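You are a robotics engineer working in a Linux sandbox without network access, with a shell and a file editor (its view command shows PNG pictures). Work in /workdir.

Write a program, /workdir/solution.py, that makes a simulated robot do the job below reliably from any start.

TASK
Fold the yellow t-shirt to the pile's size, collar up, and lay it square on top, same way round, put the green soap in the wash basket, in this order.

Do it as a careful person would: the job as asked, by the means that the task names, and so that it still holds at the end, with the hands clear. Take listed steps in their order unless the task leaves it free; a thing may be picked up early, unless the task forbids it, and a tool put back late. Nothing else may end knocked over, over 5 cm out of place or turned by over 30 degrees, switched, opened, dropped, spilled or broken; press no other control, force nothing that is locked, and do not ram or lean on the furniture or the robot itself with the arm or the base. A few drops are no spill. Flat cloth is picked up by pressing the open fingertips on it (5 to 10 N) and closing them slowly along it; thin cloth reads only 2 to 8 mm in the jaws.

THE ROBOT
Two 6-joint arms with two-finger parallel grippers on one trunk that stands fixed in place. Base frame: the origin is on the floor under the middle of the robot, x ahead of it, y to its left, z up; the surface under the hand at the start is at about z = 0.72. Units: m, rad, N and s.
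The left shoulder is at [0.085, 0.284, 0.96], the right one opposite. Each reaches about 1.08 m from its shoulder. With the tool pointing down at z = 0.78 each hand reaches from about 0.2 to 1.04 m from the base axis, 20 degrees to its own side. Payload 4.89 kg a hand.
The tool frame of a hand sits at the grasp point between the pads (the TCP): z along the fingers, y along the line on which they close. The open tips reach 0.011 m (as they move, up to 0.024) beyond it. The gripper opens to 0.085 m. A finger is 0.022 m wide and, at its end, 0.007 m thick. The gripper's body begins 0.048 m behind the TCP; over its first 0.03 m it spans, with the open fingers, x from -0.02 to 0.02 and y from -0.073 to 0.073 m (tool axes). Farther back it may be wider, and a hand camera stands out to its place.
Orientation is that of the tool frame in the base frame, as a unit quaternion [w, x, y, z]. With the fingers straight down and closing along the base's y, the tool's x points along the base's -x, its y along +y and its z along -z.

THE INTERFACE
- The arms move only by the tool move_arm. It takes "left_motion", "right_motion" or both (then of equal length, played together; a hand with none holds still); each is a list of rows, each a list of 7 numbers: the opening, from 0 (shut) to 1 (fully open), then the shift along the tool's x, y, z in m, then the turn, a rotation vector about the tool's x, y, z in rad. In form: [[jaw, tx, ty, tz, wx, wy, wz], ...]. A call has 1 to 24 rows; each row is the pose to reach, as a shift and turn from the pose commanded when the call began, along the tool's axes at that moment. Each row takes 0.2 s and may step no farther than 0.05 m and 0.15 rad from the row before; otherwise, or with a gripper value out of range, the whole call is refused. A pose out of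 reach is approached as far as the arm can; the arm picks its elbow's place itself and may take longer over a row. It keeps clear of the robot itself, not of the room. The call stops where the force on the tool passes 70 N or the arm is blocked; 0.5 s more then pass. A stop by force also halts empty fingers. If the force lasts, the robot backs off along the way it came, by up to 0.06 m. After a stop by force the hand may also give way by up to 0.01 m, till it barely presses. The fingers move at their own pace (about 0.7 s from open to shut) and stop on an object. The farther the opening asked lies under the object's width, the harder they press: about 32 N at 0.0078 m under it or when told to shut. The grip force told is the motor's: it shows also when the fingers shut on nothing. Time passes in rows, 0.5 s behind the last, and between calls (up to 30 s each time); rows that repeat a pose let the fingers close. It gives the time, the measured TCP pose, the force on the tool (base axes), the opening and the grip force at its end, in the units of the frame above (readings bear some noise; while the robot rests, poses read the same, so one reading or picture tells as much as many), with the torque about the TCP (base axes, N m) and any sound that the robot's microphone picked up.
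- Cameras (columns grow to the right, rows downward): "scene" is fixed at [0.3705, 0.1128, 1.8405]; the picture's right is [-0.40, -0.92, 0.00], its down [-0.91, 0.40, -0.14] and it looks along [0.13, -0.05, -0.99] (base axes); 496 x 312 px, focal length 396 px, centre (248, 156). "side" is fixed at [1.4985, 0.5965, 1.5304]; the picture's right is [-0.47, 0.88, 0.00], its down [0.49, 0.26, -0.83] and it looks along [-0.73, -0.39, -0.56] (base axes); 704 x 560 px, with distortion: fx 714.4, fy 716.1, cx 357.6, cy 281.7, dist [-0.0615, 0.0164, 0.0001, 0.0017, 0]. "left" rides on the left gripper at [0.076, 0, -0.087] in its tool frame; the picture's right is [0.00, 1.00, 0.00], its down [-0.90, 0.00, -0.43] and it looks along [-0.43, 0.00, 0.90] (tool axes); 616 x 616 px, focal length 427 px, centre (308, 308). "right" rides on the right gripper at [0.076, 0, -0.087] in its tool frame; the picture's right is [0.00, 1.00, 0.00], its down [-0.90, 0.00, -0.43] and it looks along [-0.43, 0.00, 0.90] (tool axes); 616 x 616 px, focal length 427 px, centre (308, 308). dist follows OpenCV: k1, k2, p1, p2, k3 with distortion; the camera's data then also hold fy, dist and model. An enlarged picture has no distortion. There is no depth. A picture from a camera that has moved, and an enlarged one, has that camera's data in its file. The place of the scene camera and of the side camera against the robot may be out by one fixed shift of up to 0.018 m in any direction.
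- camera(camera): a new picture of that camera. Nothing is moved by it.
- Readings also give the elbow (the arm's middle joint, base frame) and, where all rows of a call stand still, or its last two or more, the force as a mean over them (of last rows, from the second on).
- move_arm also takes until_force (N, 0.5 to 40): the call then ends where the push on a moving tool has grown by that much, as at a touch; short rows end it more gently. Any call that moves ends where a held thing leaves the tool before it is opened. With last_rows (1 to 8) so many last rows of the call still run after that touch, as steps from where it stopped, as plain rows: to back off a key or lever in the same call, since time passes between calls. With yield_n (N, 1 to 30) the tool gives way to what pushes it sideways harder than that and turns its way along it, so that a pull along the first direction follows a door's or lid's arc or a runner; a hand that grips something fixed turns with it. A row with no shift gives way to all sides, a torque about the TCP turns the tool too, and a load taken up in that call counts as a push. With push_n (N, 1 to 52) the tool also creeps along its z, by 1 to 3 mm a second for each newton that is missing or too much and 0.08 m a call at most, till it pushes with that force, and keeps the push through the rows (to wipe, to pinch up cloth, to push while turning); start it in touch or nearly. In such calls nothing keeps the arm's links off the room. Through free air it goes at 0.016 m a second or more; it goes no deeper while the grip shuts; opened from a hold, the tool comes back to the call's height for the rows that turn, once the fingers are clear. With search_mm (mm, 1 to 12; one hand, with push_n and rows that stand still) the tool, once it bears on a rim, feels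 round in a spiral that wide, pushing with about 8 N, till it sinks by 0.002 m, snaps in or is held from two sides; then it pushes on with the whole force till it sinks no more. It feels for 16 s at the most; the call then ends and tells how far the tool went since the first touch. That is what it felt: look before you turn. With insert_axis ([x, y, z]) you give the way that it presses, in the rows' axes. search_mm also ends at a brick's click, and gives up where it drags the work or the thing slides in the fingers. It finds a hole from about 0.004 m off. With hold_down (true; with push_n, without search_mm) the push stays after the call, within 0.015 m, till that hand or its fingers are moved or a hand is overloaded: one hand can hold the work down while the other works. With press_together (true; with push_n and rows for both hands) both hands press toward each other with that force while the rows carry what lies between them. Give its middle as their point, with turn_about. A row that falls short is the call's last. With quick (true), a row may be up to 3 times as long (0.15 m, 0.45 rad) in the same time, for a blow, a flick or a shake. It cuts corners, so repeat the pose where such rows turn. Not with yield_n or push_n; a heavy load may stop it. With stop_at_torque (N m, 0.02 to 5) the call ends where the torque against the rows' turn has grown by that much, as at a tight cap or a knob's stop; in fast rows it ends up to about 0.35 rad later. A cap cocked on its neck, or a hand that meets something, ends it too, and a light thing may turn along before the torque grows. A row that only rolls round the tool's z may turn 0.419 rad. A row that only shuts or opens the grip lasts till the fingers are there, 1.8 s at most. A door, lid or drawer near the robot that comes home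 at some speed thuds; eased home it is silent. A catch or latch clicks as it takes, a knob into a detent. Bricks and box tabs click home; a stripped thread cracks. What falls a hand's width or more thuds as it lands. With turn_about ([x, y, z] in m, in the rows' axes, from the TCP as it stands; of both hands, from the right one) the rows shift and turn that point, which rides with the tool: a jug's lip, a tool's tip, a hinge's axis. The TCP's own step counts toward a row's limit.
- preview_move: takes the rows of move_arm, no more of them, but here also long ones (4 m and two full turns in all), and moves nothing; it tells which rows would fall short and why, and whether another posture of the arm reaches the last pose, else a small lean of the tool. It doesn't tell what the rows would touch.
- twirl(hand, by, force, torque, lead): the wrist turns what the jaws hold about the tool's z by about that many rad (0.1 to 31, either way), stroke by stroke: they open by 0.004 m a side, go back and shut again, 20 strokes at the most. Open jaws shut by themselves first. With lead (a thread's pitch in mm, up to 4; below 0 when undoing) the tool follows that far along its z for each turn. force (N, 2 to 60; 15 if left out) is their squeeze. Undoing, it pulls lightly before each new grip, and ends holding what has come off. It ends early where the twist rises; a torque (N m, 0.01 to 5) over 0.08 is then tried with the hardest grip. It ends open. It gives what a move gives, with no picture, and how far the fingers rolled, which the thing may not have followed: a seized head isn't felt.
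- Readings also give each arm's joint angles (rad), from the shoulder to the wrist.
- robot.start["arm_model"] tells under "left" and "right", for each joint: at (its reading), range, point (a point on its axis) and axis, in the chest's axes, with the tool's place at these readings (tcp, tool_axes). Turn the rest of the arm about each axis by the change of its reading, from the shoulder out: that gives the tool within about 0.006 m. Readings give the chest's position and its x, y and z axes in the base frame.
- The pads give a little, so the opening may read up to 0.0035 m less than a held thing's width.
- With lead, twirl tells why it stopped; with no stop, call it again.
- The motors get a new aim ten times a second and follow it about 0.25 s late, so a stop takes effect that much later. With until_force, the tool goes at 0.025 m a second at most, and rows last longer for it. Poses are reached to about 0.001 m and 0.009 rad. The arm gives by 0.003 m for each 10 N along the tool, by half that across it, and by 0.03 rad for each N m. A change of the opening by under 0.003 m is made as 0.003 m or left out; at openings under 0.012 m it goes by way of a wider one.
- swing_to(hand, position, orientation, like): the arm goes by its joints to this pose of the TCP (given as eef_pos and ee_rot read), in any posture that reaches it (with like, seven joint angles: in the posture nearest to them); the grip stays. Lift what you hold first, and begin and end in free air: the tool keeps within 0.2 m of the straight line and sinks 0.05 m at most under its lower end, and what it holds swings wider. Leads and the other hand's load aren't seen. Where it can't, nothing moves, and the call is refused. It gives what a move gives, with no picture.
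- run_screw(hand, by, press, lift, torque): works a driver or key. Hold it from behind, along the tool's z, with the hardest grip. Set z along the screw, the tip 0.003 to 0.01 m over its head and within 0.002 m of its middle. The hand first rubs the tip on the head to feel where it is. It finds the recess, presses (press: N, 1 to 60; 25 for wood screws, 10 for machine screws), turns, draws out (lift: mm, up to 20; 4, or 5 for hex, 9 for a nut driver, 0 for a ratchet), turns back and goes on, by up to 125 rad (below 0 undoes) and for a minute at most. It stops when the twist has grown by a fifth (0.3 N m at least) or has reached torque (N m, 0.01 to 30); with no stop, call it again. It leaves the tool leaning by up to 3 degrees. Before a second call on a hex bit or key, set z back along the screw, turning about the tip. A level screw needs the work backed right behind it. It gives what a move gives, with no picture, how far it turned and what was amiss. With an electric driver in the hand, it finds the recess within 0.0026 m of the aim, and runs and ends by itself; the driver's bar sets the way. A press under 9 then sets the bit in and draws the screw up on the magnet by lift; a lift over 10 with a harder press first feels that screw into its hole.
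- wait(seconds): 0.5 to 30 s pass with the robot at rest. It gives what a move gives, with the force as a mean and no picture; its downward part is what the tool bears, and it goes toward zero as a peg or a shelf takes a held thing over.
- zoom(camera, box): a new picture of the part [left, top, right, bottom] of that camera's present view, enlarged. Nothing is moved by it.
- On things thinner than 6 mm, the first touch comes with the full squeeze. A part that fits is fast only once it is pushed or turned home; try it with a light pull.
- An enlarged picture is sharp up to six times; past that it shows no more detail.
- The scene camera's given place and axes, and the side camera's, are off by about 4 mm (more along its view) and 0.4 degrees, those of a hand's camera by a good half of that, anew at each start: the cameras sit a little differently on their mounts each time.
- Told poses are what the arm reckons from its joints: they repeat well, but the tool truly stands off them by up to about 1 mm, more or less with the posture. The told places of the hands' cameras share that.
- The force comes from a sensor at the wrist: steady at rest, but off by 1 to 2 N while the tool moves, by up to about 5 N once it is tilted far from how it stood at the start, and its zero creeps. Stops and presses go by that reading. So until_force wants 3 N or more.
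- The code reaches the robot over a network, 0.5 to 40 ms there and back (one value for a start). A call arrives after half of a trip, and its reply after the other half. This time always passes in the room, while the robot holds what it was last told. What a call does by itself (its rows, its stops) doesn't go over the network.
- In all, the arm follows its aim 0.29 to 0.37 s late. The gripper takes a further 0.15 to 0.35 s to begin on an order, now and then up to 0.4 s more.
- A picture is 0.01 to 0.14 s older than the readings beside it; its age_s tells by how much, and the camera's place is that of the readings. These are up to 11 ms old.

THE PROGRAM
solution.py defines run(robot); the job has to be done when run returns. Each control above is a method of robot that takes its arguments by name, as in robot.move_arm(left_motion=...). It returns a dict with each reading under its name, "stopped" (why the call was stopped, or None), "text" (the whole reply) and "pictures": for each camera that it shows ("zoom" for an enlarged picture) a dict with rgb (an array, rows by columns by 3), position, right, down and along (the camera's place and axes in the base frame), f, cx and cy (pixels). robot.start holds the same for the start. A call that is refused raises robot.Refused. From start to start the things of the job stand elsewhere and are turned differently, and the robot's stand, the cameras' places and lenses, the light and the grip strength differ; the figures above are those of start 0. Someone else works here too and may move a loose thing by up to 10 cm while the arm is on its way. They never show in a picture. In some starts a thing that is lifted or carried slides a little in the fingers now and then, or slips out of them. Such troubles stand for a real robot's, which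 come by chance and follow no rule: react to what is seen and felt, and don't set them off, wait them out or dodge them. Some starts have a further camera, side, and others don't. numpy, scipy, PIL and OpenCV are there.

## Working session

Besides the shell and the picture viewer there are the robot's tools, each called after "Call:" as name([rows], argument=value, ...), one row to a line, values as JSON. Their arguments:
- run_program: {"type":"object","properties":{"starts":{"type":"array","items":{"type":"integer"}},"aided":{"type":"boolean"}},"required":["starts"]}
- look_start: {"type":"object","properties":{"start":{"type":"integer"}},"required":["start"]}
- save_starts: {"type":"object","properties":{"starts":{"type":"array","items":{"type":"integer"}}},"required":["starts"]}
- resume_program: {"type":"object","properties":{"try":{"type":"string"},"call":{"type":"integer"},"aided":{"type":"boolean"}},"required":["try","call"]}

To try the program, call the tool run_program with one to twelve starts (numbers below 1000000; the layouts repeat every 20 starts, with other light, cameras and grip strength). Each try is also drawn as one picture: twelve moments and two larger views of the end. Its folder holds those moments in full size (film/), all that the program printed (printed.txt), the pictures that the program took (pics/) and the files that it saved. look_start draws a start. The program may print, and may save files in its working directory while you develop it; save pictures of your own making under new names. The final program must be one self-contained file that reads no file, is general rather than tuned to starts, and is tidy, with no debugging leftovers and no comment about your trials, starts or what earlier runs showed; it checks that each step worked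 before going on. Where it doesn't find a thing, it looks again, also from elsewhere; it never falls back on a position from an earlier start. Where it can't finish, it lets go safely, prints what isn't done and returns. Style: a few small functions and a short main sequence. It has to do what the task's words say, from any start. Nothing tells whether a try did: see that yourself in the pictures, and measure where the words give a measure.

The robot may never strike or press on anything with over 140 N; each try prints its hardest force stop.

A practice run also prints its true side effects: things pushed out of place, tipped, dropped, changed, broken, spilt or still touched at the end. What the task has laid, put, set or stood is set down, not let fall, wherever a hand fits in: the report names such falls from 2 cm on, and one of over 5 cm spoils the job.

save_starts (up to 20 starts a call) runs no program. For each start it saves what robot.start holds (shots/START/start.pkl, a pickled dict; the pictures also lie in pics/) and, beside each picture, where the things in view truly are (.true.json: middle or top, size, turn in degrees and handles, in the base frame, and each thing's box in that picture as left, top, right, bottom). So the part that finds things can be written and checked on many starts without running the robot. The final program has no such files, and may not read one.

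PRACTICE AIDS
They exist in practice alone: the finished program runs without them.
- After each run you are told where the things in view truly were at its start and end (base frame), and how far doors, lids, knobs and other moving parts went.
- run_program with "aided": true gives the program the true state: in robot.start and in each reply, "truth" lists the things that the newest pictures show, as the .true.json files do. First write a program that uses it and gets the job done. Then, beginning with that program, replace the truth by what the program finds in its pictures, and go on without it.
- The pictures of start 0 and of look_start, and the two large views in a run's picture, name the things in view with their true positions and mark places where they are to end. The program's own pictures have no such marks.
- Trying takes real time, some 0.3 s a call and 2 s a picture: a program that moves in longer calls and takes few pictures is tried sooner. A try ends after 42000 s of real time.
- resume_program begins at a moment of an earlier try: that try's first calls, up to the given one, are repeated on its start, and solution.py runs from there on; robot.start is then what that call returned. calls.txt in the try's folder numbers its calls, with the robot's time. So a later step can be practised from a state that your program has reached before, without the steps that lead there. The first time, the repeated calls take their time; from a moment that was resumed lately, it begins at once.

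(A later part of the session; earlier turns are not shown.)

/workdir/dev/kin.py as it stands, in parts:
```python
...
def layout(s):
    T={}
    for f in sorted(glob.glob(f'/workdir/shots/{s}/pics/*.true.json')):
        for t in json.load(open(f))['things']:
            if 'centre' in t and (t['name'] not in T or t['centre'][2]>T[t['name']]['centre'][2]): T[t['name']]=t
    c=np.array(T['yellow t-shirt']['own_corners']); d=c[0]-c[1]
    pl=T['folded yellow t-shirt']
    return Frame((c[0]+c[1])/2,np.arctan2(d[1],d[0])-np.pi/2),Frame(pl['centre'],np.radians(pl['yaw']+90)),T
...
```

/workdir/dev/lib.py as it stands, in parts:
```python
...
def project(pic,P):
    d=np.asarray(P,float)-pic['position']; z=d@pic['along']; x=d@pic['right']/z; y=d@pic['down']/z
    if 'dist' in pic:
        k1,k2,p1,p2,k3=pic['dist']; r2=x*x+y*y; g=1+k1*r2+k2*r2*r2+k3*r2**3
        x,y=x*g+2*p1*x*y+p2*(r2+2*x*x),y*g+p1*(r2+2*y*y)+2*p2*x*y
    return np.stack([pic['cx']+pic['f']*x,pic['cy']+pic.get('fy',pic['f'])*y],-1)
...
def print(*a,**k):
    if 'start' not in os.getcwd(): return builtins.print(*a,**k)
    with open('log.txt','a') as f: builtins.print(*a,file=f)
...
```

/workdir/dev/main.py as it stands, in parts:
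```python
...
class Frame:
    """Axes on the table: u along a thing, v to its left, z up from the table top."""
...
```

Call:
run_program(starts=[2000,2005,2013,1021,1034,1026,3001,3004,3007,3008,3015,3020], aided=true)

```text
start 2000: the program ran to its end; ended at 81 s after 62 calls; force stops 0; side effects: none; picture: runs/010_start2000/film.png
truly, at the start (base frame, m): yellow t-shirt middle [0.53, 0.043, 0.722], its own corners (two of the hem, then the upper outer ends) [[0.302, 0.213, 0.722], [0.296, -0.119, 0.722], [0.64, -0.211, 0.723], [0.649, 0.293, 0.723]], the middle of its top edge [0.733, 0.039, 0.722], 100% lying open; green soap middle [0.661, -0.288, 0.738], turned -152.0 degrees; wash basket top [0.59, 0.43, 0.726], turned -90.0 degrees; folded yellow t-shirt middle [0.391, -0.33, 0.751], turned -75.0 degrees; wash basket middle [0.59, 0.43, 0.75], turned -90.0 degrees; folded yellow t-shirt middle [0.405, -0.329, 0.73], turned -78.0 degrees
truly, at the end (base frame, m): yellow t-shirt middle [0.53, 0.043, 0.722], its own corners (two of the hem, then the upper outer ends) [[0.302, 0.213, 0.722], [0.296, -0.119, 0.722], [0.64, -0.211, 0.723], [0.649, 0.293, 0.723]], the middle of its top edge [0.733, 0.039, 0.722], 100% lying open; green soap middle [0.589, 0.429, 0.744], turned -152.0 degrees; wash basket top [0.59, 0.43, 0.726], turned -90.0 degrees; wash basket middle [0.59, 0.43, 0.75], turned -90.0 degrees; folded yellow t-shirt middle [0.391, -0.33, 0.751], turned -75.0 degrees; folded yellow t-shirt middle [0.405, -0.329, 0.73], turned -78.0 degrees

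start 2005: the program ran to its end; ended at 58 s after 79 calls; force stops 0; side effects: none; picture: runs/010_start2005/film.png
truly, at the start (base frame, m): yellow t-shirt middle [0.603, -0.056, 0.722], its own corners (two of the hem, then the upper outer ends) [[0.372, 0.111, 0.722], [0.371, -0.222, 0.722], [0.717, -0.309, 0.723], [0.718, 0.196, 0.723]], the middle of its top edge [0.806, -0.057, 0.722], 100% lying open; green soap middle [0.859, -0.45, 0.738], turned 48.0 degrees; wash basket top [0.69, 0.33, 0.726], turned -90.0 degrees; wash basket middle [0.69, 0.33, 0.75], turned -90.0 degrees; folded yellow t-shirt middle [0.514, -0.459, 0.751], turned -91.0 degrees; folded yellow t-shirt middle [0.525, -0.469, 0.73], turned -94.0 degrees
truly, at the end (base frame, m): yellow t-shirt middle [0.603, -0.056, 0.722], its own corners (two of the hem, then the upper outer ends) [[0.372, 0.111, 0.722], [0.371, -0.222, 0.722], [0.717, -0.309, 0.722], [0.718, 0.196, 0.723]], the middle of its top edge [0.806, -0.057, 0.721], 100% lying open; green soap middle [0.84, -0.055, 0.739], turned 49.0 degrees; wash basket top [0.69, 0.33, 0.726], turned -90.0 degrees; folded yellow t-shirt middle [0.514, -0.459, 0.751], turned -91.0 degrees; folded yellow t-shirt middle [0.525, -0.469, 0.73], turned -94.0 degrees; wash basket middle [0.69, 0.33, 0.75], turned -90.0 degrees
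Not done the soap was not found

start 2013: the program ran to its end; ended at 72 s after 92 calls; force stops 0; side effects: none; picture: runs/010_start2013/film.png
truly, at the start (base frame, m): yellow t-shirt middle [0.601, -0.07, 0.722], its own corners (two of the hem, then the upper outer ends) [[0.37, 0.097, 0.722], [0.37, -0.236, 0.722], [0.716, -0.322, 0.723], [0.716, 0.182, 0.723]], the middle of its top edge [0.804, -0.07, 0.722], 100% lying open; green soap middle [0.733, -0.42, 0.738], turned 163.0 degrees; wash basket top [0.69, 0.33, 0.726], turned -90.0 degrees; wash basket middle [0.69, 0.33, 0.75], turned -90.0 degrees; folded yellow t-shirt middle [0.505, -0.437, 0.751], turned -89.0 degrees; folded yellow t-shirt middle [0.516, -0.444, 0.73], turned -92.0 degrees
truly, at the end (base frame, m): yellow t-shirt middle [0.601, -0.07, 0.722], its own corners (two of the hem, then the upper outer ends) [[0.37, 0.097, 0.722], [0.37, -0.236, 0.722], [0.716, -0.322, 0.723], [0.716, 0.182, 0.723]], the middle of its top edge [0.804, -0.07, 0.721], 100% lying open; green soap middle [0.836, -0.069, 0.739], turned 163.0 degrees; wash basket top [0.69, 0.33, 0.726], turned -90.0 degrees; folded yellow t-shirt middle [0.505, -0.437, 0.751], turned -89.0 degrees; folded yellow t-shirt middle [0.516, -0.444, 0.73], turned -92.0 degrees; wash basket middle [0.69, 0.33, 0.75], turned -90.0 degrees
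Not done the soap was not found

start 1021: the program ran to its end; ended at 69 s after 49 calls; force stops 0; side effects: none; picture: runs/010_start1021/film.png
truly, at the start (base frame, m): yellow t-shirt middle [0.501, -0.02, 0.722], its own corners (two of the hem, then the upper outer ends) [[0.27, 0.147, 0.722], [0.27, -0.186, 0.722], [0.616, -0.272, 0.723], [0.616, 0.232, 0.723]], the middle of its top edge [0.704, -0.02, 0.722], 100% lying open; green soap middle [0.651, -0.326, 0.738], turned -21.0 degrees; wash basket top [0.59, 0.38, 0.726], turned -90.0 degrees; wash basket middle [0.59, 0.38, 0.75], turned -90.0 degrees; folded yellow t-shirt middle [0.396, -0.424, 0.751], turned -99.0 degrees; folded yellow t-shirt middle [0.404, -0.438, 0.73], turned -102.0 degrees
truly, at the end (base frame, m): yellow t-shirt middle [0.501, -0.02, 0.722], its own corners (two of the hem, then the upper outer ends) [[0.27, 0.147, 0.722], [0.27, -0.186, 0.722], [0.616, -0.272, 0.723], [0.616, 0.232, 0.723]], the middle of its top edge [0.704, -0.02, 0.722], 100% lying open; green soap middle [0.589, 0.376, 0.744], turned -21.0 degrees; wash basket top [0.59, 0.38, 0.726], turned -90.0 degrees; folded yellow t-shirt middle [0.396, -0.424, 0.751], turned -99.0 degrees; wash basket middle [0.59, 0.38, 0.75], turned -90.0 degrees; folded yellow t-shirt middle [0.404, -0.438, 0.73], turned -102.0 degrees

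start 1034: the program ran to its end; ended at 94 s after 71 calls; force stops 0; side effects: none; picture: runs/010_start1034/film.png
truly, at the start (base frame, m): yellow t-shirt middle [0.501, 0.08, 0.722], its own corners (two of the hem, then the upper outer ends) [[0.27, 0.247, 0.722], [0.27, -0.086, 0.722], [0.616, -0.172, 0.723], [0.616, 0.332, 0.723]], the middle of its top edge [0.704, 0.08, 0.722], 100% lying open; green soap middle [0.739, -0.18, 0.738], turned 24.0 degrees; wash basket top [0.59, 0.48, 0.726], turned -90.0 degrees; wash basket middle [0.59, 0.48, 0.75], turned -90.0 degrees; folded yellow t-shirt middle [0.513, -0.348, 0.751], turned -80.0 degrees; folded yellow t-shirt middle [0.526, -0.347, 0.73], turned -83.0 degrees
truly, at the end (base frame, m): yellow t-shirt middle [0.501, 0.08, 0.722], its own corners (two of the hem, then the upper outer ends) [[0.27, 0.247, 0.722], [0.27, -0.086, 0.722], [0.616, -0.172, 0.723], [0.616, 0.332, 0.723]], the middle of its top edge [0.704, 0.08, 0.722], 100% lying open; green soap middle [0.589, 0.477, 0.744], turned 24.0 degrees; wash basket top [0.59, 0.48, 0.726], turned -90.0 degrees; folded yellow t-shirt middle [0.513, -0.348, 0.751], turned -80.0 degrees; wash basket middle [0.59, 0.48, 0.75], turned -90.0 degrees; folded yellow t-shirt middle [0.526, -0.347, 0.73], turned -83.0 degrees

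start 1026: the program ran to its end; ended at 128 s after 111 calls; force stops 0; side effects: none; picture: runs/010_start1026/film.png
truly, at the start (base frame, m): yellow t-shirt middle [0.628, -0.055, 0.722], its own corners (two of the hem, then the upper outer ends) [[0.398, 0.114, 0.722], [0.395, -0.219, 0.722], [0.74, -0.309, 0.723], [0.745, 0.196, 0.723]], the middle of its top edge [0.831, -0.057, 0.722], 100% lying open; green soap middle [0.809, -0.52, 0.738], turned -113.0 degrees; wash basket top [0.69, 0.33, 0.726], turned -90.0 degrees; folded yellow t-shirt middle [0.574, -0.497, 0.751], turned -81.0 degrees; wash basket middle [0.69, 0.33, 0.75], turned -90.0 degrees; folded yellow t-shirt middle [0.587, -0.498, 0.73], turned -84.0 degrees
truly, at the end (base frame, m): yellow t-shirt middle [0.628, -0.055, 0.722], its own corners (two of the hem, then the upper outer ends) [[0.398, 0.114, 0.722], [0.395, -0.219, 0.722], [0.74, -0.309, 0.722], [0.746, 0.196, 0.722]], the middle of its top edge [0.831, -0.057, 0.722], 100% lying open; green soap middle [0.689, 0.329, 0.744], turned -117.0 degrees; wash basket top [0.69, 0.33, 0.726], turned -90.0 degrees; folded yellow t-shirt middle [0.574, -0.497, 0.751], turned -81.0 degrees; folded yellow t-shirt middle [0.587, -0.498, 0.73], turned -84.0 degrees; wash basket middle [0.69, 0.33, 0.75], turned -90.0 degrees
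Not done the soap was not found

start 3001: the program ran to its end; ended at 117 s after 96 calls; force stops 0; side effects: none; picture: runs/010_start3001/film.png
truly, at the start (base frame, m): yellow t-shirt middle [0.501, -0.02, 0.722], its own corners (two of the hem, then the upper outer ends) [[0.27, 0.147, 0.722], [0.27, -0.186, 0.722], [0.616, -0.272, 0.723], [0.616, 0.232, 0.723]], the middle of its top edge [0.704, -0.02, 0.722], 100% lying open; green soap middle [0.651, -0.326, 0.738], turned -21.0 degrees; wash basket top [0.59, 0.38, 0.726], turned -90.0 degrees; wash basket middle [0.59, 0.38, 0.75], turned -90.0 degrees; folded yellow t-shirt middle [0.396, -0.424, 0.751], turned -99.0 degrees; folded yellow t-shirt middle [0.404, -0.438, 0.73], turned -102.0 degrees
truly, at the end (base frame, m): yellow t-shirt middle [0.501, -0.02, 0.722], its own corners (two of the hem, then the upper outer ends) [[0.27, 0.147, 0.722], [0.27, -0.186, 0.722], [0.616, -0.272, 0.722], [0.616, 0.232, 0.722]], the middle of its top edge [0.704, -0.02, 0.722], 100% lying open; green soap middle [0.592, 0.191, 0.741], turned 0.0 degrees; wash basket top [0.59, 0.38, 0.726], turned -90.0 degrees; folded yellow t-shirt middle [0.396, -0.424, 0.751], turned -99.0 degrees; folded yellow t-shirt middle [0.404, -0.438, 0.73], turned -102.0 degrees; wash basket middle [0.59, 0.38, 0.75], turned -90.0 degrees
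Not done the soap was not found

start 3004: the program ran to its end; ended at 147 s after 106 calls; force stops 0; side effects: none; picture: runs/010_start3004/film.png
truly, at the start (base frame, m): yellow t-shirt middle [0.499, 0.043, 0.722], its own corners (two of the hem, then the upper outer ends) [[0.268, 0.21, 0.722], [0.267, -0.123, 0.722], [0.613, -0.21, 0.723], [0.614, 0.295, 0.723]], the middle of its top edge [0.702, 0.043, 0.722], 100% lying open; green soap middle [0.636, -0.355, 0.738], turned -80.0 degrees; wash basket top [0.59, 0.43, 0.726], turned -90.0 degrees; wash basket middle [0.59, 0.43, 0.75], turned -90.0 degrees; folded yellow t-shirt middle [0.407, -0.399, 0.751], turned -91.0 degrees; folded yellow t-shirt middle [0.417, -0.409, 0.73], turned -94.0 degrees
truly, at the end (base frame, m): yellow t-shirt middle [0.499, 0.043, 0.722], its own corners (two of the hem, then the upper outer ends) [[0.268, 0.21, 0.722], [0.267, -0.123, 0.722], [0.613, -0.21, 0.723], [0.614, 0.295, 0.723]], the middle of its top edge [0.702, 0.043, 0.722], 100% lying open; green soap middle [0.587, 0.43, 0.744], turned 1.0 degrees; wash basket top [0.59, 0.43, 0.726], turned -90.0 degrees; folded yellow t-shirt middle [0.407, -0.399, 0.751], turned -91.0 degrees; folded yellow t-shirt middle [0.417, -0.409, 0.73], turned -94.0 degrees; wash basket middle [0.59, 0.43, 0.75], turned -90.0 degrees
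Not done the soap was not found

start 3007: the program ran to its end; ended at 130 s after 98 calls; force stops 0; side effects: none; picture: runs/010_start3007/film.png
truly, at the start (base frame, m): yellow t-shirt middle [0.451, -0.07, 0.722], its own corners (two of the hem, then the upper outer ends) [[0.22, 0.097, 0.722], [0.22, -0.236, 0.722], [0.566, -0.322, 0.723], [0.566, 0.182, 0.723]], the middle of its top edge [0.654, -0.07, 0.722], 100% lying open; green soap middle [0.708, -0.349, 0.738], turned 144.0 degrees; wash basket top [0.54, 0.33, 0.726], turned -90.0 degrees; wash basket middle [0.54, 0.33, 0.75], turned -90.0 degrees; folded yellow t-shirt middle [0.331, -0.493, 0.751], turned -80.0 degrees; folded yellow t-shirt middle [0.344, -0.493, 0.73], turned -83.0 degrees
truly, at the end (base frame, m): yellow t-shirt middle [0.451, -0.07, 0.722], its own corners (two of the hem, then the upper outer ends) [[0.22, 0.097, 0.722], [0.22, -0.236, 0.722], [0.566, -0.322, 0.723], [0.566, 0.182, 0.723]], the middle of its top edge [0.654, -0.07, 0.722], 100% lying open; green soap middle [0.537, 0.328, 0.744], turned 145.0 degrees; wash basket top [0.54, 0.33, 0.726], turned -90.0 degrees; folded yellow t-shirt middle [0.331, -0.493, 0.751], turned -80.0 degrees; folded yellow t-shirt middle [0.344, -0.493, 0.73], turned -83.0 degrees; wash basket middle [0.54, 0.33, 0.75], turned -90.0 degrees
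Not done the soap was not found

start 3008: the program ran to its end; ended at 150 s after 122 calls; force stops 0; side effects: none; picture: runs/010_start3008/film.png
truly, at the start (base frame, m): yellow t-shirt middle [0.427, -0.014, 0.722], its own corners (two of the hem, then the upper outer ends) [[0.204, 0.163, 0.722], [0.188, -0.17, 0.722], [0.53, -0.272, 0.723], [0.554, 0.232, 0.723]], the middle of its top edge [0.63, -0.024, 0.722], 100% lying open; green soap middle [0.751, -0.361, 0.738], turned 90.0 degrees; wash basket top [0.54, 0.38, 0.726], turned -90.0 degrees; wash basket middle [0.54, 0.38, 0.75], turned -90.0 degrees; folded yellow t-shirt middle [0.432, -0.402, 0.751], turned -95.0 degrees; folded yellow t-shirt middle [0.442, -0.415, 0.73], turned -97.0 degrees
truly, at the end (base frame, m): yellow t-shirt middle [0.427, -0.014, 0.722], its own corners (two of the hem, then the upper outer ends) [[0.204, 0.163, 0.722], [0.188, -0.17, 0.722], [0.53, -0.272, 0.722], [0.554, 0.232, 0.722]], the middle of its top edge [0.63, -0.024, 0.722], 100% lying open; green soap middle [0.536, 0.379, 0.744], turned 29.0 degrees; wash basket top [0.54, 0.38, 0.726], turned -90.0 degrees; folded yellow t-shirt middle [0.432, -0.402, 0.751], turned -95.0 degrees; folded yellow t-shirt middle [0.442, -0.415, 0.73], turned -97.0 degrees; wash basket middle [0.54, 0.38, 0.75], turned -90.0 degrees
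Not done the soap was not found

start 3015: the program ran to its end; ended at 146 s after 95 calls; force stops 0; side effects: none; picture: runs/010_start3015/film.png
truly, at the start (base frame, m): yellow t-shirt middle [0.476, -0.017, 0.722], its own corners (two of the hem, then the upper outer ends) [[0.25, 0.157, 0.722], [0.239, -0.176, 0.722], [0.582, -0.273, 0.723], [0.598, 0.231, 0.723]], the middle of its top edge [0.679, -0.024, 0.722], 100% lying open; green soap middle [0.741, -0.354, 0.738], turned 94.0 degrees; wash basket top [0.54, 0.38, 0.726], turned -90.0 degrees; wash basket middle [0.54, 0.38, 0.75], turned -90.0 degrees; folded yellow t-shirt middle [0.461, -0.415, 0.751], turned -82.0 degrees; folded yellow t-shirt middle [0.474, -0.415, 0.73], turned -84.0 degrees
truly, at the end (base frame, m): yellow t-shirt middle [0.476, -0.017, 0.722], its own corners (two of the hem, then the upper outer ends) [[0.25, 0.157, 0.722], [0.239, -0.176, 0.722], [0.583, -0.273, 0.722], [0.598, 0.231, 0.722]], the middle of its top edge [0.679, -0.024, 0.722], 100% lying open; green soap middle [0.539, 0.381, 0.744], turned 95.0 degrees; wash basket top [0.54, 0.38, 0.726], turned -90.0 degrees; folded yellow t-shirt middle [0.461, -0.415, 0.751], turned -82.0 degrees; folded yellow t-shirt middle [0.474, -0.415, 0.73], turned -84.0 degrees; wash basket middle [0.54, 0.38, 0.75], turned -90.0 degrees

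start 3020: the program ran to its end; ended at 68 s after 46 calls; force stops 0; side effects: none; picture: runs/010_start3020/film.png
truly, at the start (base frame, m): yellow t-shirt middle [0.53, 0.043, 0.722], its own corners (two of the hem, then the upper outer ends) [[0.302, 0.213, 0.722], [0.296, -0.119, 0.722], [0.64, -0.211, 0.723], [0.649, 0.293, 0.723]], the middle of its top edge [0.733, 0.039, 0.722], 100% lying open; green soap middle [0.661, -0.288, 0.738], turned -152.0 degrees; wash basket top [0.59, 0.43, 0.726], turned -90.0 degrees; wash basket middle [0.59, 0.43, 0.75], turned -90.0 degrees; folded yellow t-shirt middle [0.391, -0.33, 0.751], turned -75.0 degrees; folded yellow t-shirt middle [0.405, -0.329, 0.73], turned -78.0 degrees
truly, at the end (base frame, m): yellow t-shirt middle [0.53, 0.043, 0.722], its own corners (two of the hem, then the upper outer ends) [[0.302, 0.213, 0.722], [0.296, -0.119, 0.722], [0.64, -0.211, 0.723], [0.649, 0.293, 0.723]], the middle of its top edge [0.733, 0.039, 0.722], 100% lying open; green soap middle [0.591, 0.427, 0.744], turned -152.0 degrees; wash basket top [0.59, 0.43, 0.726], turned -90.0 degrees; wash basket middle [0.59, 0.43, 0.75], turned -90.0 degrees; folded yellow t-shirt middle [0.391, -0.33, 0.751], turned -75.0 degrees; folded yellow t-shirt middle [0.405, -0.329, 0.73], turned -78.0 degrees
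```

```bash
cd /workdir; for n in 1026 3004 3007 3008 2000 1034 3001 3015; do echo == $n; grep -v '  pre' runs/010_start$n/log.txt | sed 's/<put_soap_in_basket//; s/ w=[0-9]*//; s/| r \[\(49.\|50.\), -4[45].*//; s/F=\[[^]]*\]//g; s/stopped in row//; s/: the force.*//;s/; the comm.*//' | grep -v 'look<find\|hover_over\|^m put_soap\|m grip<set\|m grasp' | cut -c1-110 | tr '\n' ';' | cut -c1-1500; echo; done
```

```text
== 1026
m grip<grasp  t=34.5 | r [854, -593, 749]  o=50.0 g=22 ;m set_down<set_down  t=39.2 | r [839, -52, 794]  o=50.0 g=22 ;## soap before lowering, tcp [839, -52, 794] ([839, -54, 783], -110.0, 0);m set_down<set_down {'until_force': 4} t=44.9 | r [839, -52, 751]  o=50.0 g=22 STOP  24 (right hand);## touch at 7;m grip<grasp  t=63.8 | l [836, -52, 750]  o=50.0 g=22 ;m set_down<set_down  t=65.7 | l [788, 69, 793]  o=0.0 g=14 STOP  6 (left hand): the held thing left the tool;m grip<grasp  t=86.3 | l [832, -28, 749]  o=50.0 g=21 ;m set_down<set_down  t=90.2 | l [688, 329, 863]  o=50.0 g=22 ;## soap before lowering, tcp [688, 329, 863] ([688, 329, 854], -117.0, 1);m set_down<set_down {'until_force': 4} t=95.7 | l [689, 329, 815]  o=50.0 g=22 ;m set_down<set_down {'until_force': 4} t=101.2 | l [688, 329, 767]  o=50.0 g=22 ;m set_down<set_down {'until_force': 4} t=103.8 | l [688, 329, 753]  o=50.0 g=22 STOP  11 (left hand);## touch at 9;

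== 3004
m grip<grasp  t=15.6 | r [636, -356, 750]  o=50.2 g=24 ;m set_down<set_down  t=20.5 | r [789, 43, 794]  o=50.2 g=24 ;## soap before lowering, tcp [789, 43, 794] ([788, 43, 782], -80.0, 0);m set_down<set_down {'until_force': 4} t=26.1 | r [788, 43, 750]  o=50.2 g=24 STOP  24 (right hand);## touch at 6;m grip<grasp  t=47.2 | l [790, 45, 750]  o=50.2 g=24 ;m set_down  t=51.3 | l [592, 408, 864]  o=50.2 g=24 ;m set_down {'until_force': 4} t=57.6 | l [592, 409, 816]  o=50.2 g=24 ;m set_down {'until_force': 4} t=63.0 | l [592, 409, 769]  o=50.2 g=23 ;m set_down {'until_force': 4} t=65.4 | l [592, 408, 756]  o=50.2 g=24 STOP  9 (left hand);m set_down  t=67.7 | l [592, 410, 824]  o=58.4 g=0 ;m set_down  t=69.2 | l [592, 410, 814]  o=20.5 g=0 ;m set_down {'until_force': 4} t=73.2 | l [592, 410, 786]  o=20.5 g=0 STOP  17 (left hand);m set_down {'push_n': 5} t=75.0 | l [592, 366, 786]  o=20.5 g=0 ;m draw_clear  t=85.2 | l [595, 366, 843]  o=72.3 g=0 ;m draw_clear  t=86.6 | l [596, 366, 814]  o=20.1 g=0 ;## soap before lowering, tcp [596, 366, 814] ([593, 367, 744], 0.0, 0);m draw_clear {'until_force': 4} t=90.6 | l [596, 366, 786]  o=20.1 g=0 STOP  17 (left hand);## touch at 42;m draw_clear {'push_n': 5} t=92.6 | l [593, 415, 786]  o=20.1 g=0 ;m grip<grasp  t=105.3 | l [593, 412, 749]  o=50.2 g=24 ;m set_down<set_down  t=107.1 | l [591, 430, 864]  o=50.2 g=23 ;## soap before lowering, tcp [591, 430, 864] ([588, 430, 859], 1.0, 0);m set_down<set_down {'until_force': 4} t=112.6 | l [592, 

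== 3007
m grip<grasp  t=17.2 | r [708, -350, 749]  o=50.0 g=30 ;m set_down<set_down  t=20.6 | r [740, -70, 793]  o=50.0 g=30 ;## soap before lowering, tcp [740, -70, 793] ([740, -70, 782], 144.0, 0);m set_down<set_down {'until_force': 4} t=26.2 | r [741, -70, 749]  o=50.0 g=29 STOP  24 (right hand);## touch at 5;m grip<grasp  t=43.5 | l [736, -70, 748]  o=50.0 g=30 ;m set_down<set_down  t=47.3 | l [536, 228, 864]  o=50.0 g=30 ;## soap before lowering, tcp [536, 228, 864] ([539, 226, 854], 144.0, 1);m set_down<set_down {'until_force': 4} t=52.8 | l [535, 228, 818]  o=50.0 g=30 ;m set_down<set_down {'until_force': 4} t=54.7 | l [536, 228, 809]  o=50.0 g=30 STOP  7 (left hand);## touch at 65;m set_down<set_down  t=57.0 | l [657, 87, 864]  o=50.0 g=29 ;## soap before lowering, tcp [657, 87, 864] ([660, 85, 854], 144.0, 1);m set_down<set_down {'until_force': 4} t=62.5 | l [657, 88, 817]  o=50.0 g=29 ;m set_down<set_down {'until_force': 4} t=68.0 | l [656, 88, 770]  o=50.0 g=30 ;m set_down<set_down {'until_force': 4} t=71.0 | l [656, 87, 750]  o=50.0 g=30 STOP  12 (left hand);## touch at 6;m grip<grasp  t=88.7 | l [656, 85, 749]  o=50.3 g=30 ;m set_down<set_down  t=91.9 | l [535, 329, 864]  o=50.3 g=30 ;## soap before lowering, tcp [535, 329, 864] ([537, 328, 853], 145.0, 1);m set_down<set_down {'until_force': 4} t=97.4 | l [535, 329, 816]  o=50.0 g=30 ;m set_down<set_down {'until_force': 4} t=102.9 | l [535, 329, 769]  o=50.0 g=30 ;m set_down<set_down {'until_force': 4} t=105.5 | l [535, 

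== 3008
m grip<grasp  t=17.5 | r [753, -361, 749]  o=50.1 g=42 ;m set_down<set_down  t=21.1 | r [716, -3, 795]  o=50.1 g=42 ;## soap before lowering, tcp [716, -3, 795] ([715, -3, 784], 90.0, 1);m set_down<set_down {'until_force': 4} t=26.6 | r [716, -3, 749]  o=50.1 g=42 ;m set_down<set_down {'until_force': 4} t=27.8 | r [716, -3, 749]  o=50.1 g=42 STOP  3 (right hand);## touch at 5;m grip<grasp  t=48.0 | l [716, -4, 749]  o=50.1 g=42 ;m set_down  t=50.9 | l [570, 199, 864]  o=50.1 g=42 ;m set_down {'until_force': 4} t=56.3 | l [570, 198, 816]  o=50.1 g=43 ;m set_down {'until_force': 4} t=61.7 | l [570, 199, 770]  o=50.1 g=42 ;m set_down {'until_force': 4} t=64.6 | l [570, 199, 752]  o=50.1 g=42 STOP  12 (left hand);m set_down  t=66.9 | l [568, 198, 823]  o=58.5 g=0 ;m set_down  t=68.3 | l [570, 198, 815]  o=20.4 g=0 ;m set_down {'until_force': 4} t=72.7 | l [570, 198, 782]  o=20.4 g=0 STOP  19 (left hand);m set_down {'push_n': 5} t=74.2 | l [570, 223, 781]  o=19.9 g=0 ;m draw_clear  t=85.6 | l [572, 226, 843]  o=73.1 g=0 ;m draw_clear  t=87.2 | l [572, 225, 814]  o=19.6 g=0 ;## soap before lowering, tcp [572, 225, 814] ([572, 225, 740], 28.0, 2);m draw_clear {'until_force': 4} t=91.7 | l [573, 225, 782]  o=19.6 g=0 STOP  19 (left hand);## touch at 37;m draw_clear {'push_n': 5} t=93.7 | l [583, 176, 782]  o=19.6 g=0 ;m grip<grasp  t=107.6 | l [584, 178, 749]  o=50.1 g=42 ;m set_down<set_down  t=110.5 | l [538, 380, 864]  o=50.1 g=43 ;## soap before lowering, tcp [538, 380, 864] ([53

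== 2000
m grip<grasp  t=28.5 | r [711, -324, 749]  o=50.0 g=43 ;m set_down<set_down  t=32.5 | r [818, 47, 793]  o=50.0 g=43 ;## soap before lowering, tcp [818, 47, 793] ([815, 45, 782], -152.0, 0);m set_down<set_down {'until_force': 4} t=38.0 | r [819, 47, 749]  o=50.0 g=43 STOP  24 (right hand);## touch at 5;m grip<grasp  t=55.6 | l [816, 46, 749]  o=50.0 g=44 ;m set_down<set_down  t=59.8 | l [590, 429, 863]  o=50.0 g=43 ;## soap before lowering, tcp [590, 429, 863] ([589, 429, 852], -152.0, 1);m set_down<set_down {'until_force': 4} t=65.3 | l [590, 429, 816]  o=50.0 g=44 ;m set_down<set_down {'until_force': 4} t=70.8 | l [590, 429, 768]  o=50.0 g=43 ;m set_down<set_down {'until_force': 4} t=73.2 | l [590, 429, 755]  o=50.0 g=43 STOP  9 (left hand);## touch at 11;m _run_code  t=80.9 | l [500, 450, 1043]  o=85.1 g=0 ;

== 1034
m grip<grasp  t=18.6 | r [735, -180, 750]  o=50.0 g=34 ;m set_down<set_down  t=21.6 | r [791, 80, 794]  o=50.0 g=35 ;## soap before lowering, tcp [791, 80, 794] ([793, 82, 782], 24.0, 1);m set_down<set_down {'until_force': 4} t=27.2 | r [791, 80, 749]  o=50.0 g=35 STOP  24 (right hand);## touch at 5;m grip<grasp  t=46.3 | l [791, 81, 749]  o=50.0 g=34 ;m set_down<set_down  t=49.0 | l [700, 260, 864]  o=26.7 g=2 STOP  11 (left hand): the held thing left the tool;m set_down<set_down  t=51.2 | l [588, 477, 864]  o=0.0 g=27 ;m grip<grasp  t=69.8 | l [711, 233, 749]  o=50.0 g=35 ;m set_down<set_down  t=73.1 | l [588, 477, 863]  o=50.0 g=34 ;## soap before lowering, tcp [588, 477, 863] ([589, 477, 853], 23.0, 1);m set_down<set_down {'until_force': 4} t=78.5 | l [589, 477, 816]  o=50.0 g=34 ;m set_down<set_down {'until_force': 4} t=84.0 | l [588, 477, 769]  o=50.0 g=35 ;m set_down<set_down {'until_force': 4} t=86.5 | l [588, 477, 755]  o=50.0 g=35 STOP  10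 (left hand);## touch at 11;m _run_code  t=93.6 | l [500, 450, 1043]  o=85.3 g=0 ;

== 3001
m grip<grasp  t=15.8 | r [650, -324, 750]  o=50.2 g=26 ;m set_down<set_down  t=19.3 | r [791, -20, 793]  o=50.2 g=26 ;## soap before lowering, tcp [791, -20, 793] ([792, -21, 780], -21.0, 0);m set_down<set_down {'until_force': 4} t=24.8 | r [791, -20, 750]  o=50.2 g=26 STOP  24 (right hand);## touch at 6;m grip<grasp  t=43.3 | l [793, -20, 749]  o=50.2 g=26 ;m set_down  t=45.9 | l [590, 205, 864]  o=50.2 g=25 ;m set_down {'until_force': 4} t=51.3 | l [591, 204, 816]  o=50.2 g=26 ;m set_down {'until_force': 4} t=56.7 | l [591, 205, 769]  o=50.2 g=26 ;m set_down {'until_force': 4} t=59.6 | l [590, 204, 752]  o=50.2 g=25 STOP  12 (left hand);m set_down  t=62.2 | l [590, 204, 824]  o=58.5 g=0 ;m set_down  t=63.6 | l [591, 204, 814]  o=20.5 g=0 ;m set_down {'until_force': 4} t=68.0 | l [591, 204, 783]  o=20.5 g=0 STOP  20 (left hand);m set_down {'push_n': 5} t=69.6 | l [591, 239, 782]  o=20.9 g=0 ;m draw_clear  t=80.0 | l [593, 239, 844]  o=73.3 g=0 ;m draw_clear  t=81.4 | l [593, 238, 814]  o=19.8 g=0 ;## soap before lowering, tcp [593, 238, 814] ([592, 238, 740], 0.0, 5);m draw_clear {'until_force': 4} t=85.7 | l [594, 238, 783]  o=19.8 g=0 STOP  18 (left hand);## touch at 39;m draw_clear {'push_n': 5} t=87.7 | l [594, 188, 782]  o=19.8 g=0 ;

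== 3015
m grip<grasp  t=17.0 | r [741, -354, 749]  o=50.0 g=27 ;m set_down<set_down  t=18.7 | r [745, -294, 794]  o=12.0 g=1 STOP  6 (right hand): the held thing left the too;m set_down<set_down  t=22.0 | r [764, -10, 794]  o=0.0 g=22 ;m grip<grasp  t=46.7 | r [742, -354, 750]  o=50.0 g=27 ;m set_down<set_down  t=50.1 | r [766, -9, 793]  o=50.0 g=27 ;## soap before lowering, tcp [766, -9, 793] ([766, -9, 781], 94.0, 0);m set_down<set_down {'until_force': 4} t=55.7 | r [767, -10, 750]  o=50.0 g=27 STOP  24 (right hand);## touch at 6;m grip<grasp  t=74.1 | l [767, -8, 749]  o=50.0 g=27 ;m set_down<set_down  t=78.7 | l [538, 463, 864]  o=50.0 g=27 ;## soap before lowering, tcp [538, 463, 864] ([538, 463, 851], 95.0, 1);m set_down<set_down {'until_force': 4} t=84.2 | l [539, 463, 817]  o=50.0 g=26 ;m set_down<set_down {'until_force': 4} t=85.7 | l [539, 464, 812]  o=50.0 g=26 STOP  5 (left hand);## touch at 68;m set_down<set_down  t=88.8 | l [678, 146, 864]  o=50.0 g=27 ;## soap before lowering, tcp [678, 146, 864] ([678, 145, 849], 95.0, 4);m set_down<set_down {'until_force': 4} t=94.2 | l [678, 147, 817]  o=50.0 g=27 ;m set_down<set_down {'until_force': 4} t=99.6 | l [678, 146, 770]  o=50.0 g=27 ;m set_down<set_down {'until_force': 4} t=102.0 | l [678, 146, 757]  o=50.0 g=27 STOP  9 (left hand);## touch at 13;m grip<grasp  t=121.2 | l [680, 145, 748]  o=50.0 g=26 ;m set_down<set_down  t=124.4 | l [539, 380, 864]  o=50.0 g=27 ;## soap before lowering, tcp [539, 380, 864] ([540, 381, 854
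```

```bash
cd /workdir; cat > dev/t_soap.py <<'EOF'
import sys,glob,json,cv2,os,numpy as np
g={}; exec(open('/workdir/dev/main.py').read(),g)
def load(f):
    p=json.load(open(f[:-3]+'json')); p['rgb']=cv2.imread(f)[:,:,::-1].copy(); return p
if __name__=='__main__':
  for n in sys.argv[1:]:
    fs=sorted(glob.glob(f'/workdir/runs/{n}/pics/*.png')); z=max(i for i,f in enumerate(fs) if 'zoom' in f)
    for f in fs[z+1:z+5]:
        p=load(f); M=g['colour_masks'](p['rgb']); hsv=cv2.cvtColor(p['rgb'].astype(np.float32)/255,cv2.COLOR_RGB2HSV); w=M['yellow']|M['brown']
        print(n,os.path.basename(f),np.round(p['position'],2),{k:int(v.sum()) for k,v in M.items()},len(g['patches'](p,'green',0.036,(0.0015,0.009))),np.round(np.percentile(hsv[w][:,0],[5,50,95])) if w.any() else '')
EOF
python dev/t_soap.py 010_start1026 010_start3004 010_start3007 010_start3008 010_start2000
```

```text
010_start1026 102_left.png [0.69 0.33 1.2 ] {'yellow': 44425, 'brown': 66888, 'green': 5966} 0 [27. 31. 42.]
010_start1026 105_left.png [0.69 0.33 1.03] {'yellow': 28698, 'brown': 143995, 'green': 11630} 0 [26. 30. 42.]
010_start1026 108_left.png [0.62 0.4  1.03] {'yellow': 1276, 'brown': 145781, 'green': 10554} 1 [26. 30. 33.]
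010_start1026 112_left.png [0.69 0.33 1.03] {'yellow': 27976, 'brown': 145127, 'green': 11615} 0 [26. 30. 42.]
010_start3004 099_left.png [0.59 0.43 1.2 ] {'yellow': 41053, 'brown': 61264, 'green': 4487} 0 [30. 35. 47.]
010_start3004 102_left.png [0.59 0.43 1.03] {'yellow': 25532, 'brown': 146567, 'green': 11754} 0 [29. 34. 46.]
010_start3004 106_left.png [0.62 0.4  1.03] {'yellow': 35994, 'brown': 129743, 'green': 12833} 0 [30. 34. 47.]
010_start3004 109_left.png [0.35 0.3  1.03] {'yellow': 93036, 'brown': 35108, 'green': 6596} 1 [31. 45. 48.]
010_start3007 085_left.png [0.54 0.33 1.2 ] {'yellow': 44520, 'brown': 55571, 'green': 7939} 1 [27. 32. 43.]
010_start3007 088_left.png [0.54 0.33 1.03] {'yellow': 37931, 'brown': 128571, 'green': 11571} 0 [27. 31. 43.]
010_start3007 091_left.png [0.62 0.4  1.03] {'yellow': 625, 'brown': 100603, 'green': 20136} 3 [27. 31. 34.]
010_start3007 094_left.png [0.55 0.33 1.03] {'yellow': 38935, 'brown': 122673, 'green': 11970} 0 [27. 31. 43.]
010_start3008 100_left.png [0.54 0.38 1.2 ] {'yellow': 40053, 'brown': 61248, 'green': 5695} 0 [26. 31. 42.]
010_start3008 103_left.png [0.54 0.38 1.03] {'yellow': 36828, 'brown': 131482, 'green': 11513} 0 [26. 31. 41.]
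010_start3008 106_left.png [0.62 0.4  1.02] {'yellow': 28267, 'brown': 89615, 'green': 15971} 2 [27. 31. 39.]
010_start3008 109_left.png [0.55 0.38 1.03] {'yellow': 37518, 'brown': 126158, 'green': 12147} 0 [26. 31. 41.]
010_start2000 070_left.png [0.59 0.43 1.2 ] {'yellow': 39857, 'brown': 69885, 'green': 4873} 1 [27. 31. 51.]
010_start2000 073_left.png [0.59 0.43 1.03] {'yellow': 18588, 'brown': 162872, 'green': 12108} 1 [27. 30. 47.]
```

```bash
cd /workdir; cat > dev/t_hue.py <<'EOF'
import sys; sys.path.insert(0,'/workdir/dev')
import glob,json,cv2,os,numpy as np,kin,lib
from t_soap import load,g
def region(p,F,a,b,z):
    P=np.array([[*(F(u,v,0)[:2]),0.72+z] for u,v in((a[0],b[0]),(a[1],b[0]),(a[1],b[1]),(a[0],b[1]))])
    if ((P-p['position'])@p['along']).min()<0.1: return None
    q=lib.project(p,P)
    if q.min()<0 or q[:,0].max()>616 or q[:,1].max()>400: return None
    return cv2.fillPoly(np.zeros((616,616),np.uint8),[q.astype(np.int32)],1)>0
R=[]
for d in sorted(glob.glob('/workdir/runs/0*_start*')):
    n=int(d.split('start')[1]); F,G,T=kin.layout(n%20); B=lib.Frame(T['wash basket']['centre'],0); out={}
    for f in sorted(glob.glob(d+'/pics/*_left.png'))[1:]:
        p=load(f)
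        if p['position'][2]<1.15: continue
        hsv=cv2.cvtColor(cv2.GaussianBlur(p['rgb'],(3,3),0).astype(np.float32)/255,cv2.COLOR_RGB2HSV)
        m=region(p,B,(-.12,.12),(-.09,.09),0.04); s=region(p,F,(.03,.2),(-.05,.05),0)
        if s is not None and 's' not in out and np.median(hsv[s][:,0])<80: out['s']=(np.percentile(hsv[s][:,0],[5,50]).round(),np.median(hsv[s][:,1:],axis=0).round(2))
        if m is not None and 'b' not in out and np.median(hsv[m][:,0])<80: out['b']=(np.percentile(hsv[m][:,0],[50,95]).round(),np.median(hsv[m][:,1:],axis=0).round(2),np.percentile(hsv[m][:,2],95).round(2))
    if len(out)==2: R.append((n,*out['s'][0],*out['s'][1],*out['b'][0],*out['b'][1],out['b'][2]))
R=np.array(sorted(set(R),key=lambda r:-r[5])); np.set_printoptions(suppress=True,linewidth=150,precision=2)
print(len(R),'start, shirt hue5 hue50 sat val, basket hue50 hue95 sat val val95'); print(R[:8]); print(R.min(0)); print(R.max(0)); print(R[np.argsort(R[:,2])[:4]])
EOF
python dev/t_hue.py
```

```text
42 start, shirt hue5 hue50 sat val, basket hue50 hue95 sat val val95
[[2019.     50.     51.      0.68    0.85   34.     36.      0.42    0.36    0.49]
 [1014.     47.     47.      0.74    0.78   33.     36.      0.54    0.39    0.51]
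 [1017.     47.     47.      0.7     0.68   31.     33.      0.44    0.4     0.51]
 [1008.     44.     44.      0.77    0.71   31.     33.      0.56    0.39    0.49]
 [1027.     44.     45.      0.74    0.58   30.     32.      0.52    0.29    0.39]
 [2005.     45.     46.      0.71    0.88   30.     32.      0.48    0.45    0.59]
 [2003.     46.     46.      0.7     0.84   30.     32.      0.46    0.41    0.54]
 [1021.     45.     46.      0.72    0.64   30.     34.      0.54    0.25    0.35]]
[ 0.   39.   40.    0.67  0.57 26.   28.    0.42  0.25  0.34]
[2022.     50.     51.      0.77    1.     34.     36.      0.62    0.56    0.69]
[[  80.     39.     40.      0.77    0.93   26.     28.      0.6     0.47    0.59]
 [2022.     41.     41.      0.76    0.58   28.     30.      0.53    0.31    0.41]
 [  60.     41.     41.      0.77    0.89   27.     29.      0.59    0.46    0.58]
 [ 178.     40.     41.      0.77    0.64   28.     30.      0.6     0.29    0.38]]
```

```bash
cd /workdir; for d in runs/010_start*; do echo ${d##*start} $(grep -h '## soap\|## touch\|left the tool' $d/log.txt | sed 's/## soap before lowering, //; s/.*left the tool.*/SLIP/; s/## //; s/, /,/g' | tr '\n' ' '); done | cut -c1-330; grep -h '## follow' runs/009_start*/log.txt | grep -o 'du,dv.*fit [0-9.]*' | tr '\n' ';'
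```

```text
1021 tcp [791,-20,793] ([794,-21,782],-21.0,0) touch at 6 tcp [588,376,866] ([589,375,854],-21.0,0) touch at 11
1026 tcp [839,-52,794] ([839,-54,783],-110.0,0) touch at 7 SLIP tcp [688,329,863] ([688,329,854],-117.0,1) touch at 9
1034 tcp [791,80,794] ([793,82,782],24.0,1) touch at 5 SLIP tcp [588,477,863] ([589,477,853],23.0,1) touch at 11
2000 tcp [818,47,793] ([815,45,782],-152.0,0) touch at 5 tcp [590,429,863] ([589,429,852],-152.0,1) touch at 11
2005 tcp [838,-55,794] ([840,-55,776],49.0,1) touch at 12
2013 tcp [839,-70,796] ([835,-69,784],163.0,0) touch at 7
3001 tcp [791,-20,793] ([792,-21,780],-21.0,0) touch at 6 tcp [593,238,814] ([592,238,740],0.0,5) touch at 39
3004 tcp [789,43,794] ([788,43,782],-80.0,0) touch at 6 tcp [596,366,814] ([593,367,744],0.0,0) touch at 42 tcp [591,430,864] ([588,430,859],1.0,0) touch at 6
3007 tcp [740,-70,793] ([740,-70,782],144.0,0) touch at 5 tcp [536,228,864] ([539,226,854],144.0,1) touch at 65 tcp [657,87,864] ([660,85,854],144.0,1) touch at 6 tcp [535,329,864] ([537,328,853],145.0,1) touch at 11
3008 tcp [716,-3,795] ([715,-3,784],90.0,1) touch at 5 tcp [572,225,814] ([572,225,740],28.0,2) touch at 37 tcp [538,380,864] ([536,379,855],29.0,2) touch at 11
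3015 SLIP tcp [766,-9,793] ([766,-9,781],94.0,0) touch at 6 tcp [538,463,864] ([538,463,851],95.0,1) touch at 68 tcp [678,146,864] ([678,145,849],95.0,4) touch at 13 tcp [539,380,864] ([540,381,854],95.0,1) touch at 10
3020 tcp [818,48,794] ([822,50,783],-152.0,0) touch at 5 tcp [590,426,864] ([590,427,852],-152.0,0) touch at 11
du,dv [1, 28] dyaw 0.6 fit 1.00;du,dv [-1, -12] dyaw -1.0 fit 1.00;du,dv [2, 31] dyaw 0.4 fit 1.00;du,dv [0, -11] dyaw -0.8 fit 0.99;du,dv [-3, 39] dyaw -0.1 fit 1.00;du,dv [0, -13] dyaw -0.8 fit 1.00;du,dv [2, 28] dyaw 0.5 fit 1.00;du,dv [-1, -18] dyaw 0.3 fit 1.00;du,dv [3, 33] dyaw 0.7 fit 1.00;du,dv [0, -12] dyaw -1.2 fit 1.00;du,dv [0, 32] dyaw 1.1 fit 1.00;du,dv [0, -29] dyaw 1.4 fit 1.00;du,dv [-1, 31] dyaw 0.1 fit 1.00;du,dv [-2, -22] dyaw 1.1 fit 1.00;du,dv [3, 30] dyaw 1.1 fit 1.00;du,dv [-2, -12] dyaw -1.2 fit 1.00;du,dv [2, 30] dyaw 1.3 fit 1.00;du,dv [-1, -22] dyaw -1.0 fit 1.00;du,dv [-14, 36] dyaw -6.5 fit 0.68;du,dv [6, -26] dyaw 10.0 fit 0.77;du,dv [-17, -18] dyaw 4.9 fit 0.56;du,dv [1, 30] dyaw 0.6 fit 1.00;du,dv [-1, -11] dyaw -1.2 fit 0.99;du,dv [2, 29] dyaw 0.9 fit 1.00;du,dv [-1, -14] dyaw -1.1 fit 1.00;
```

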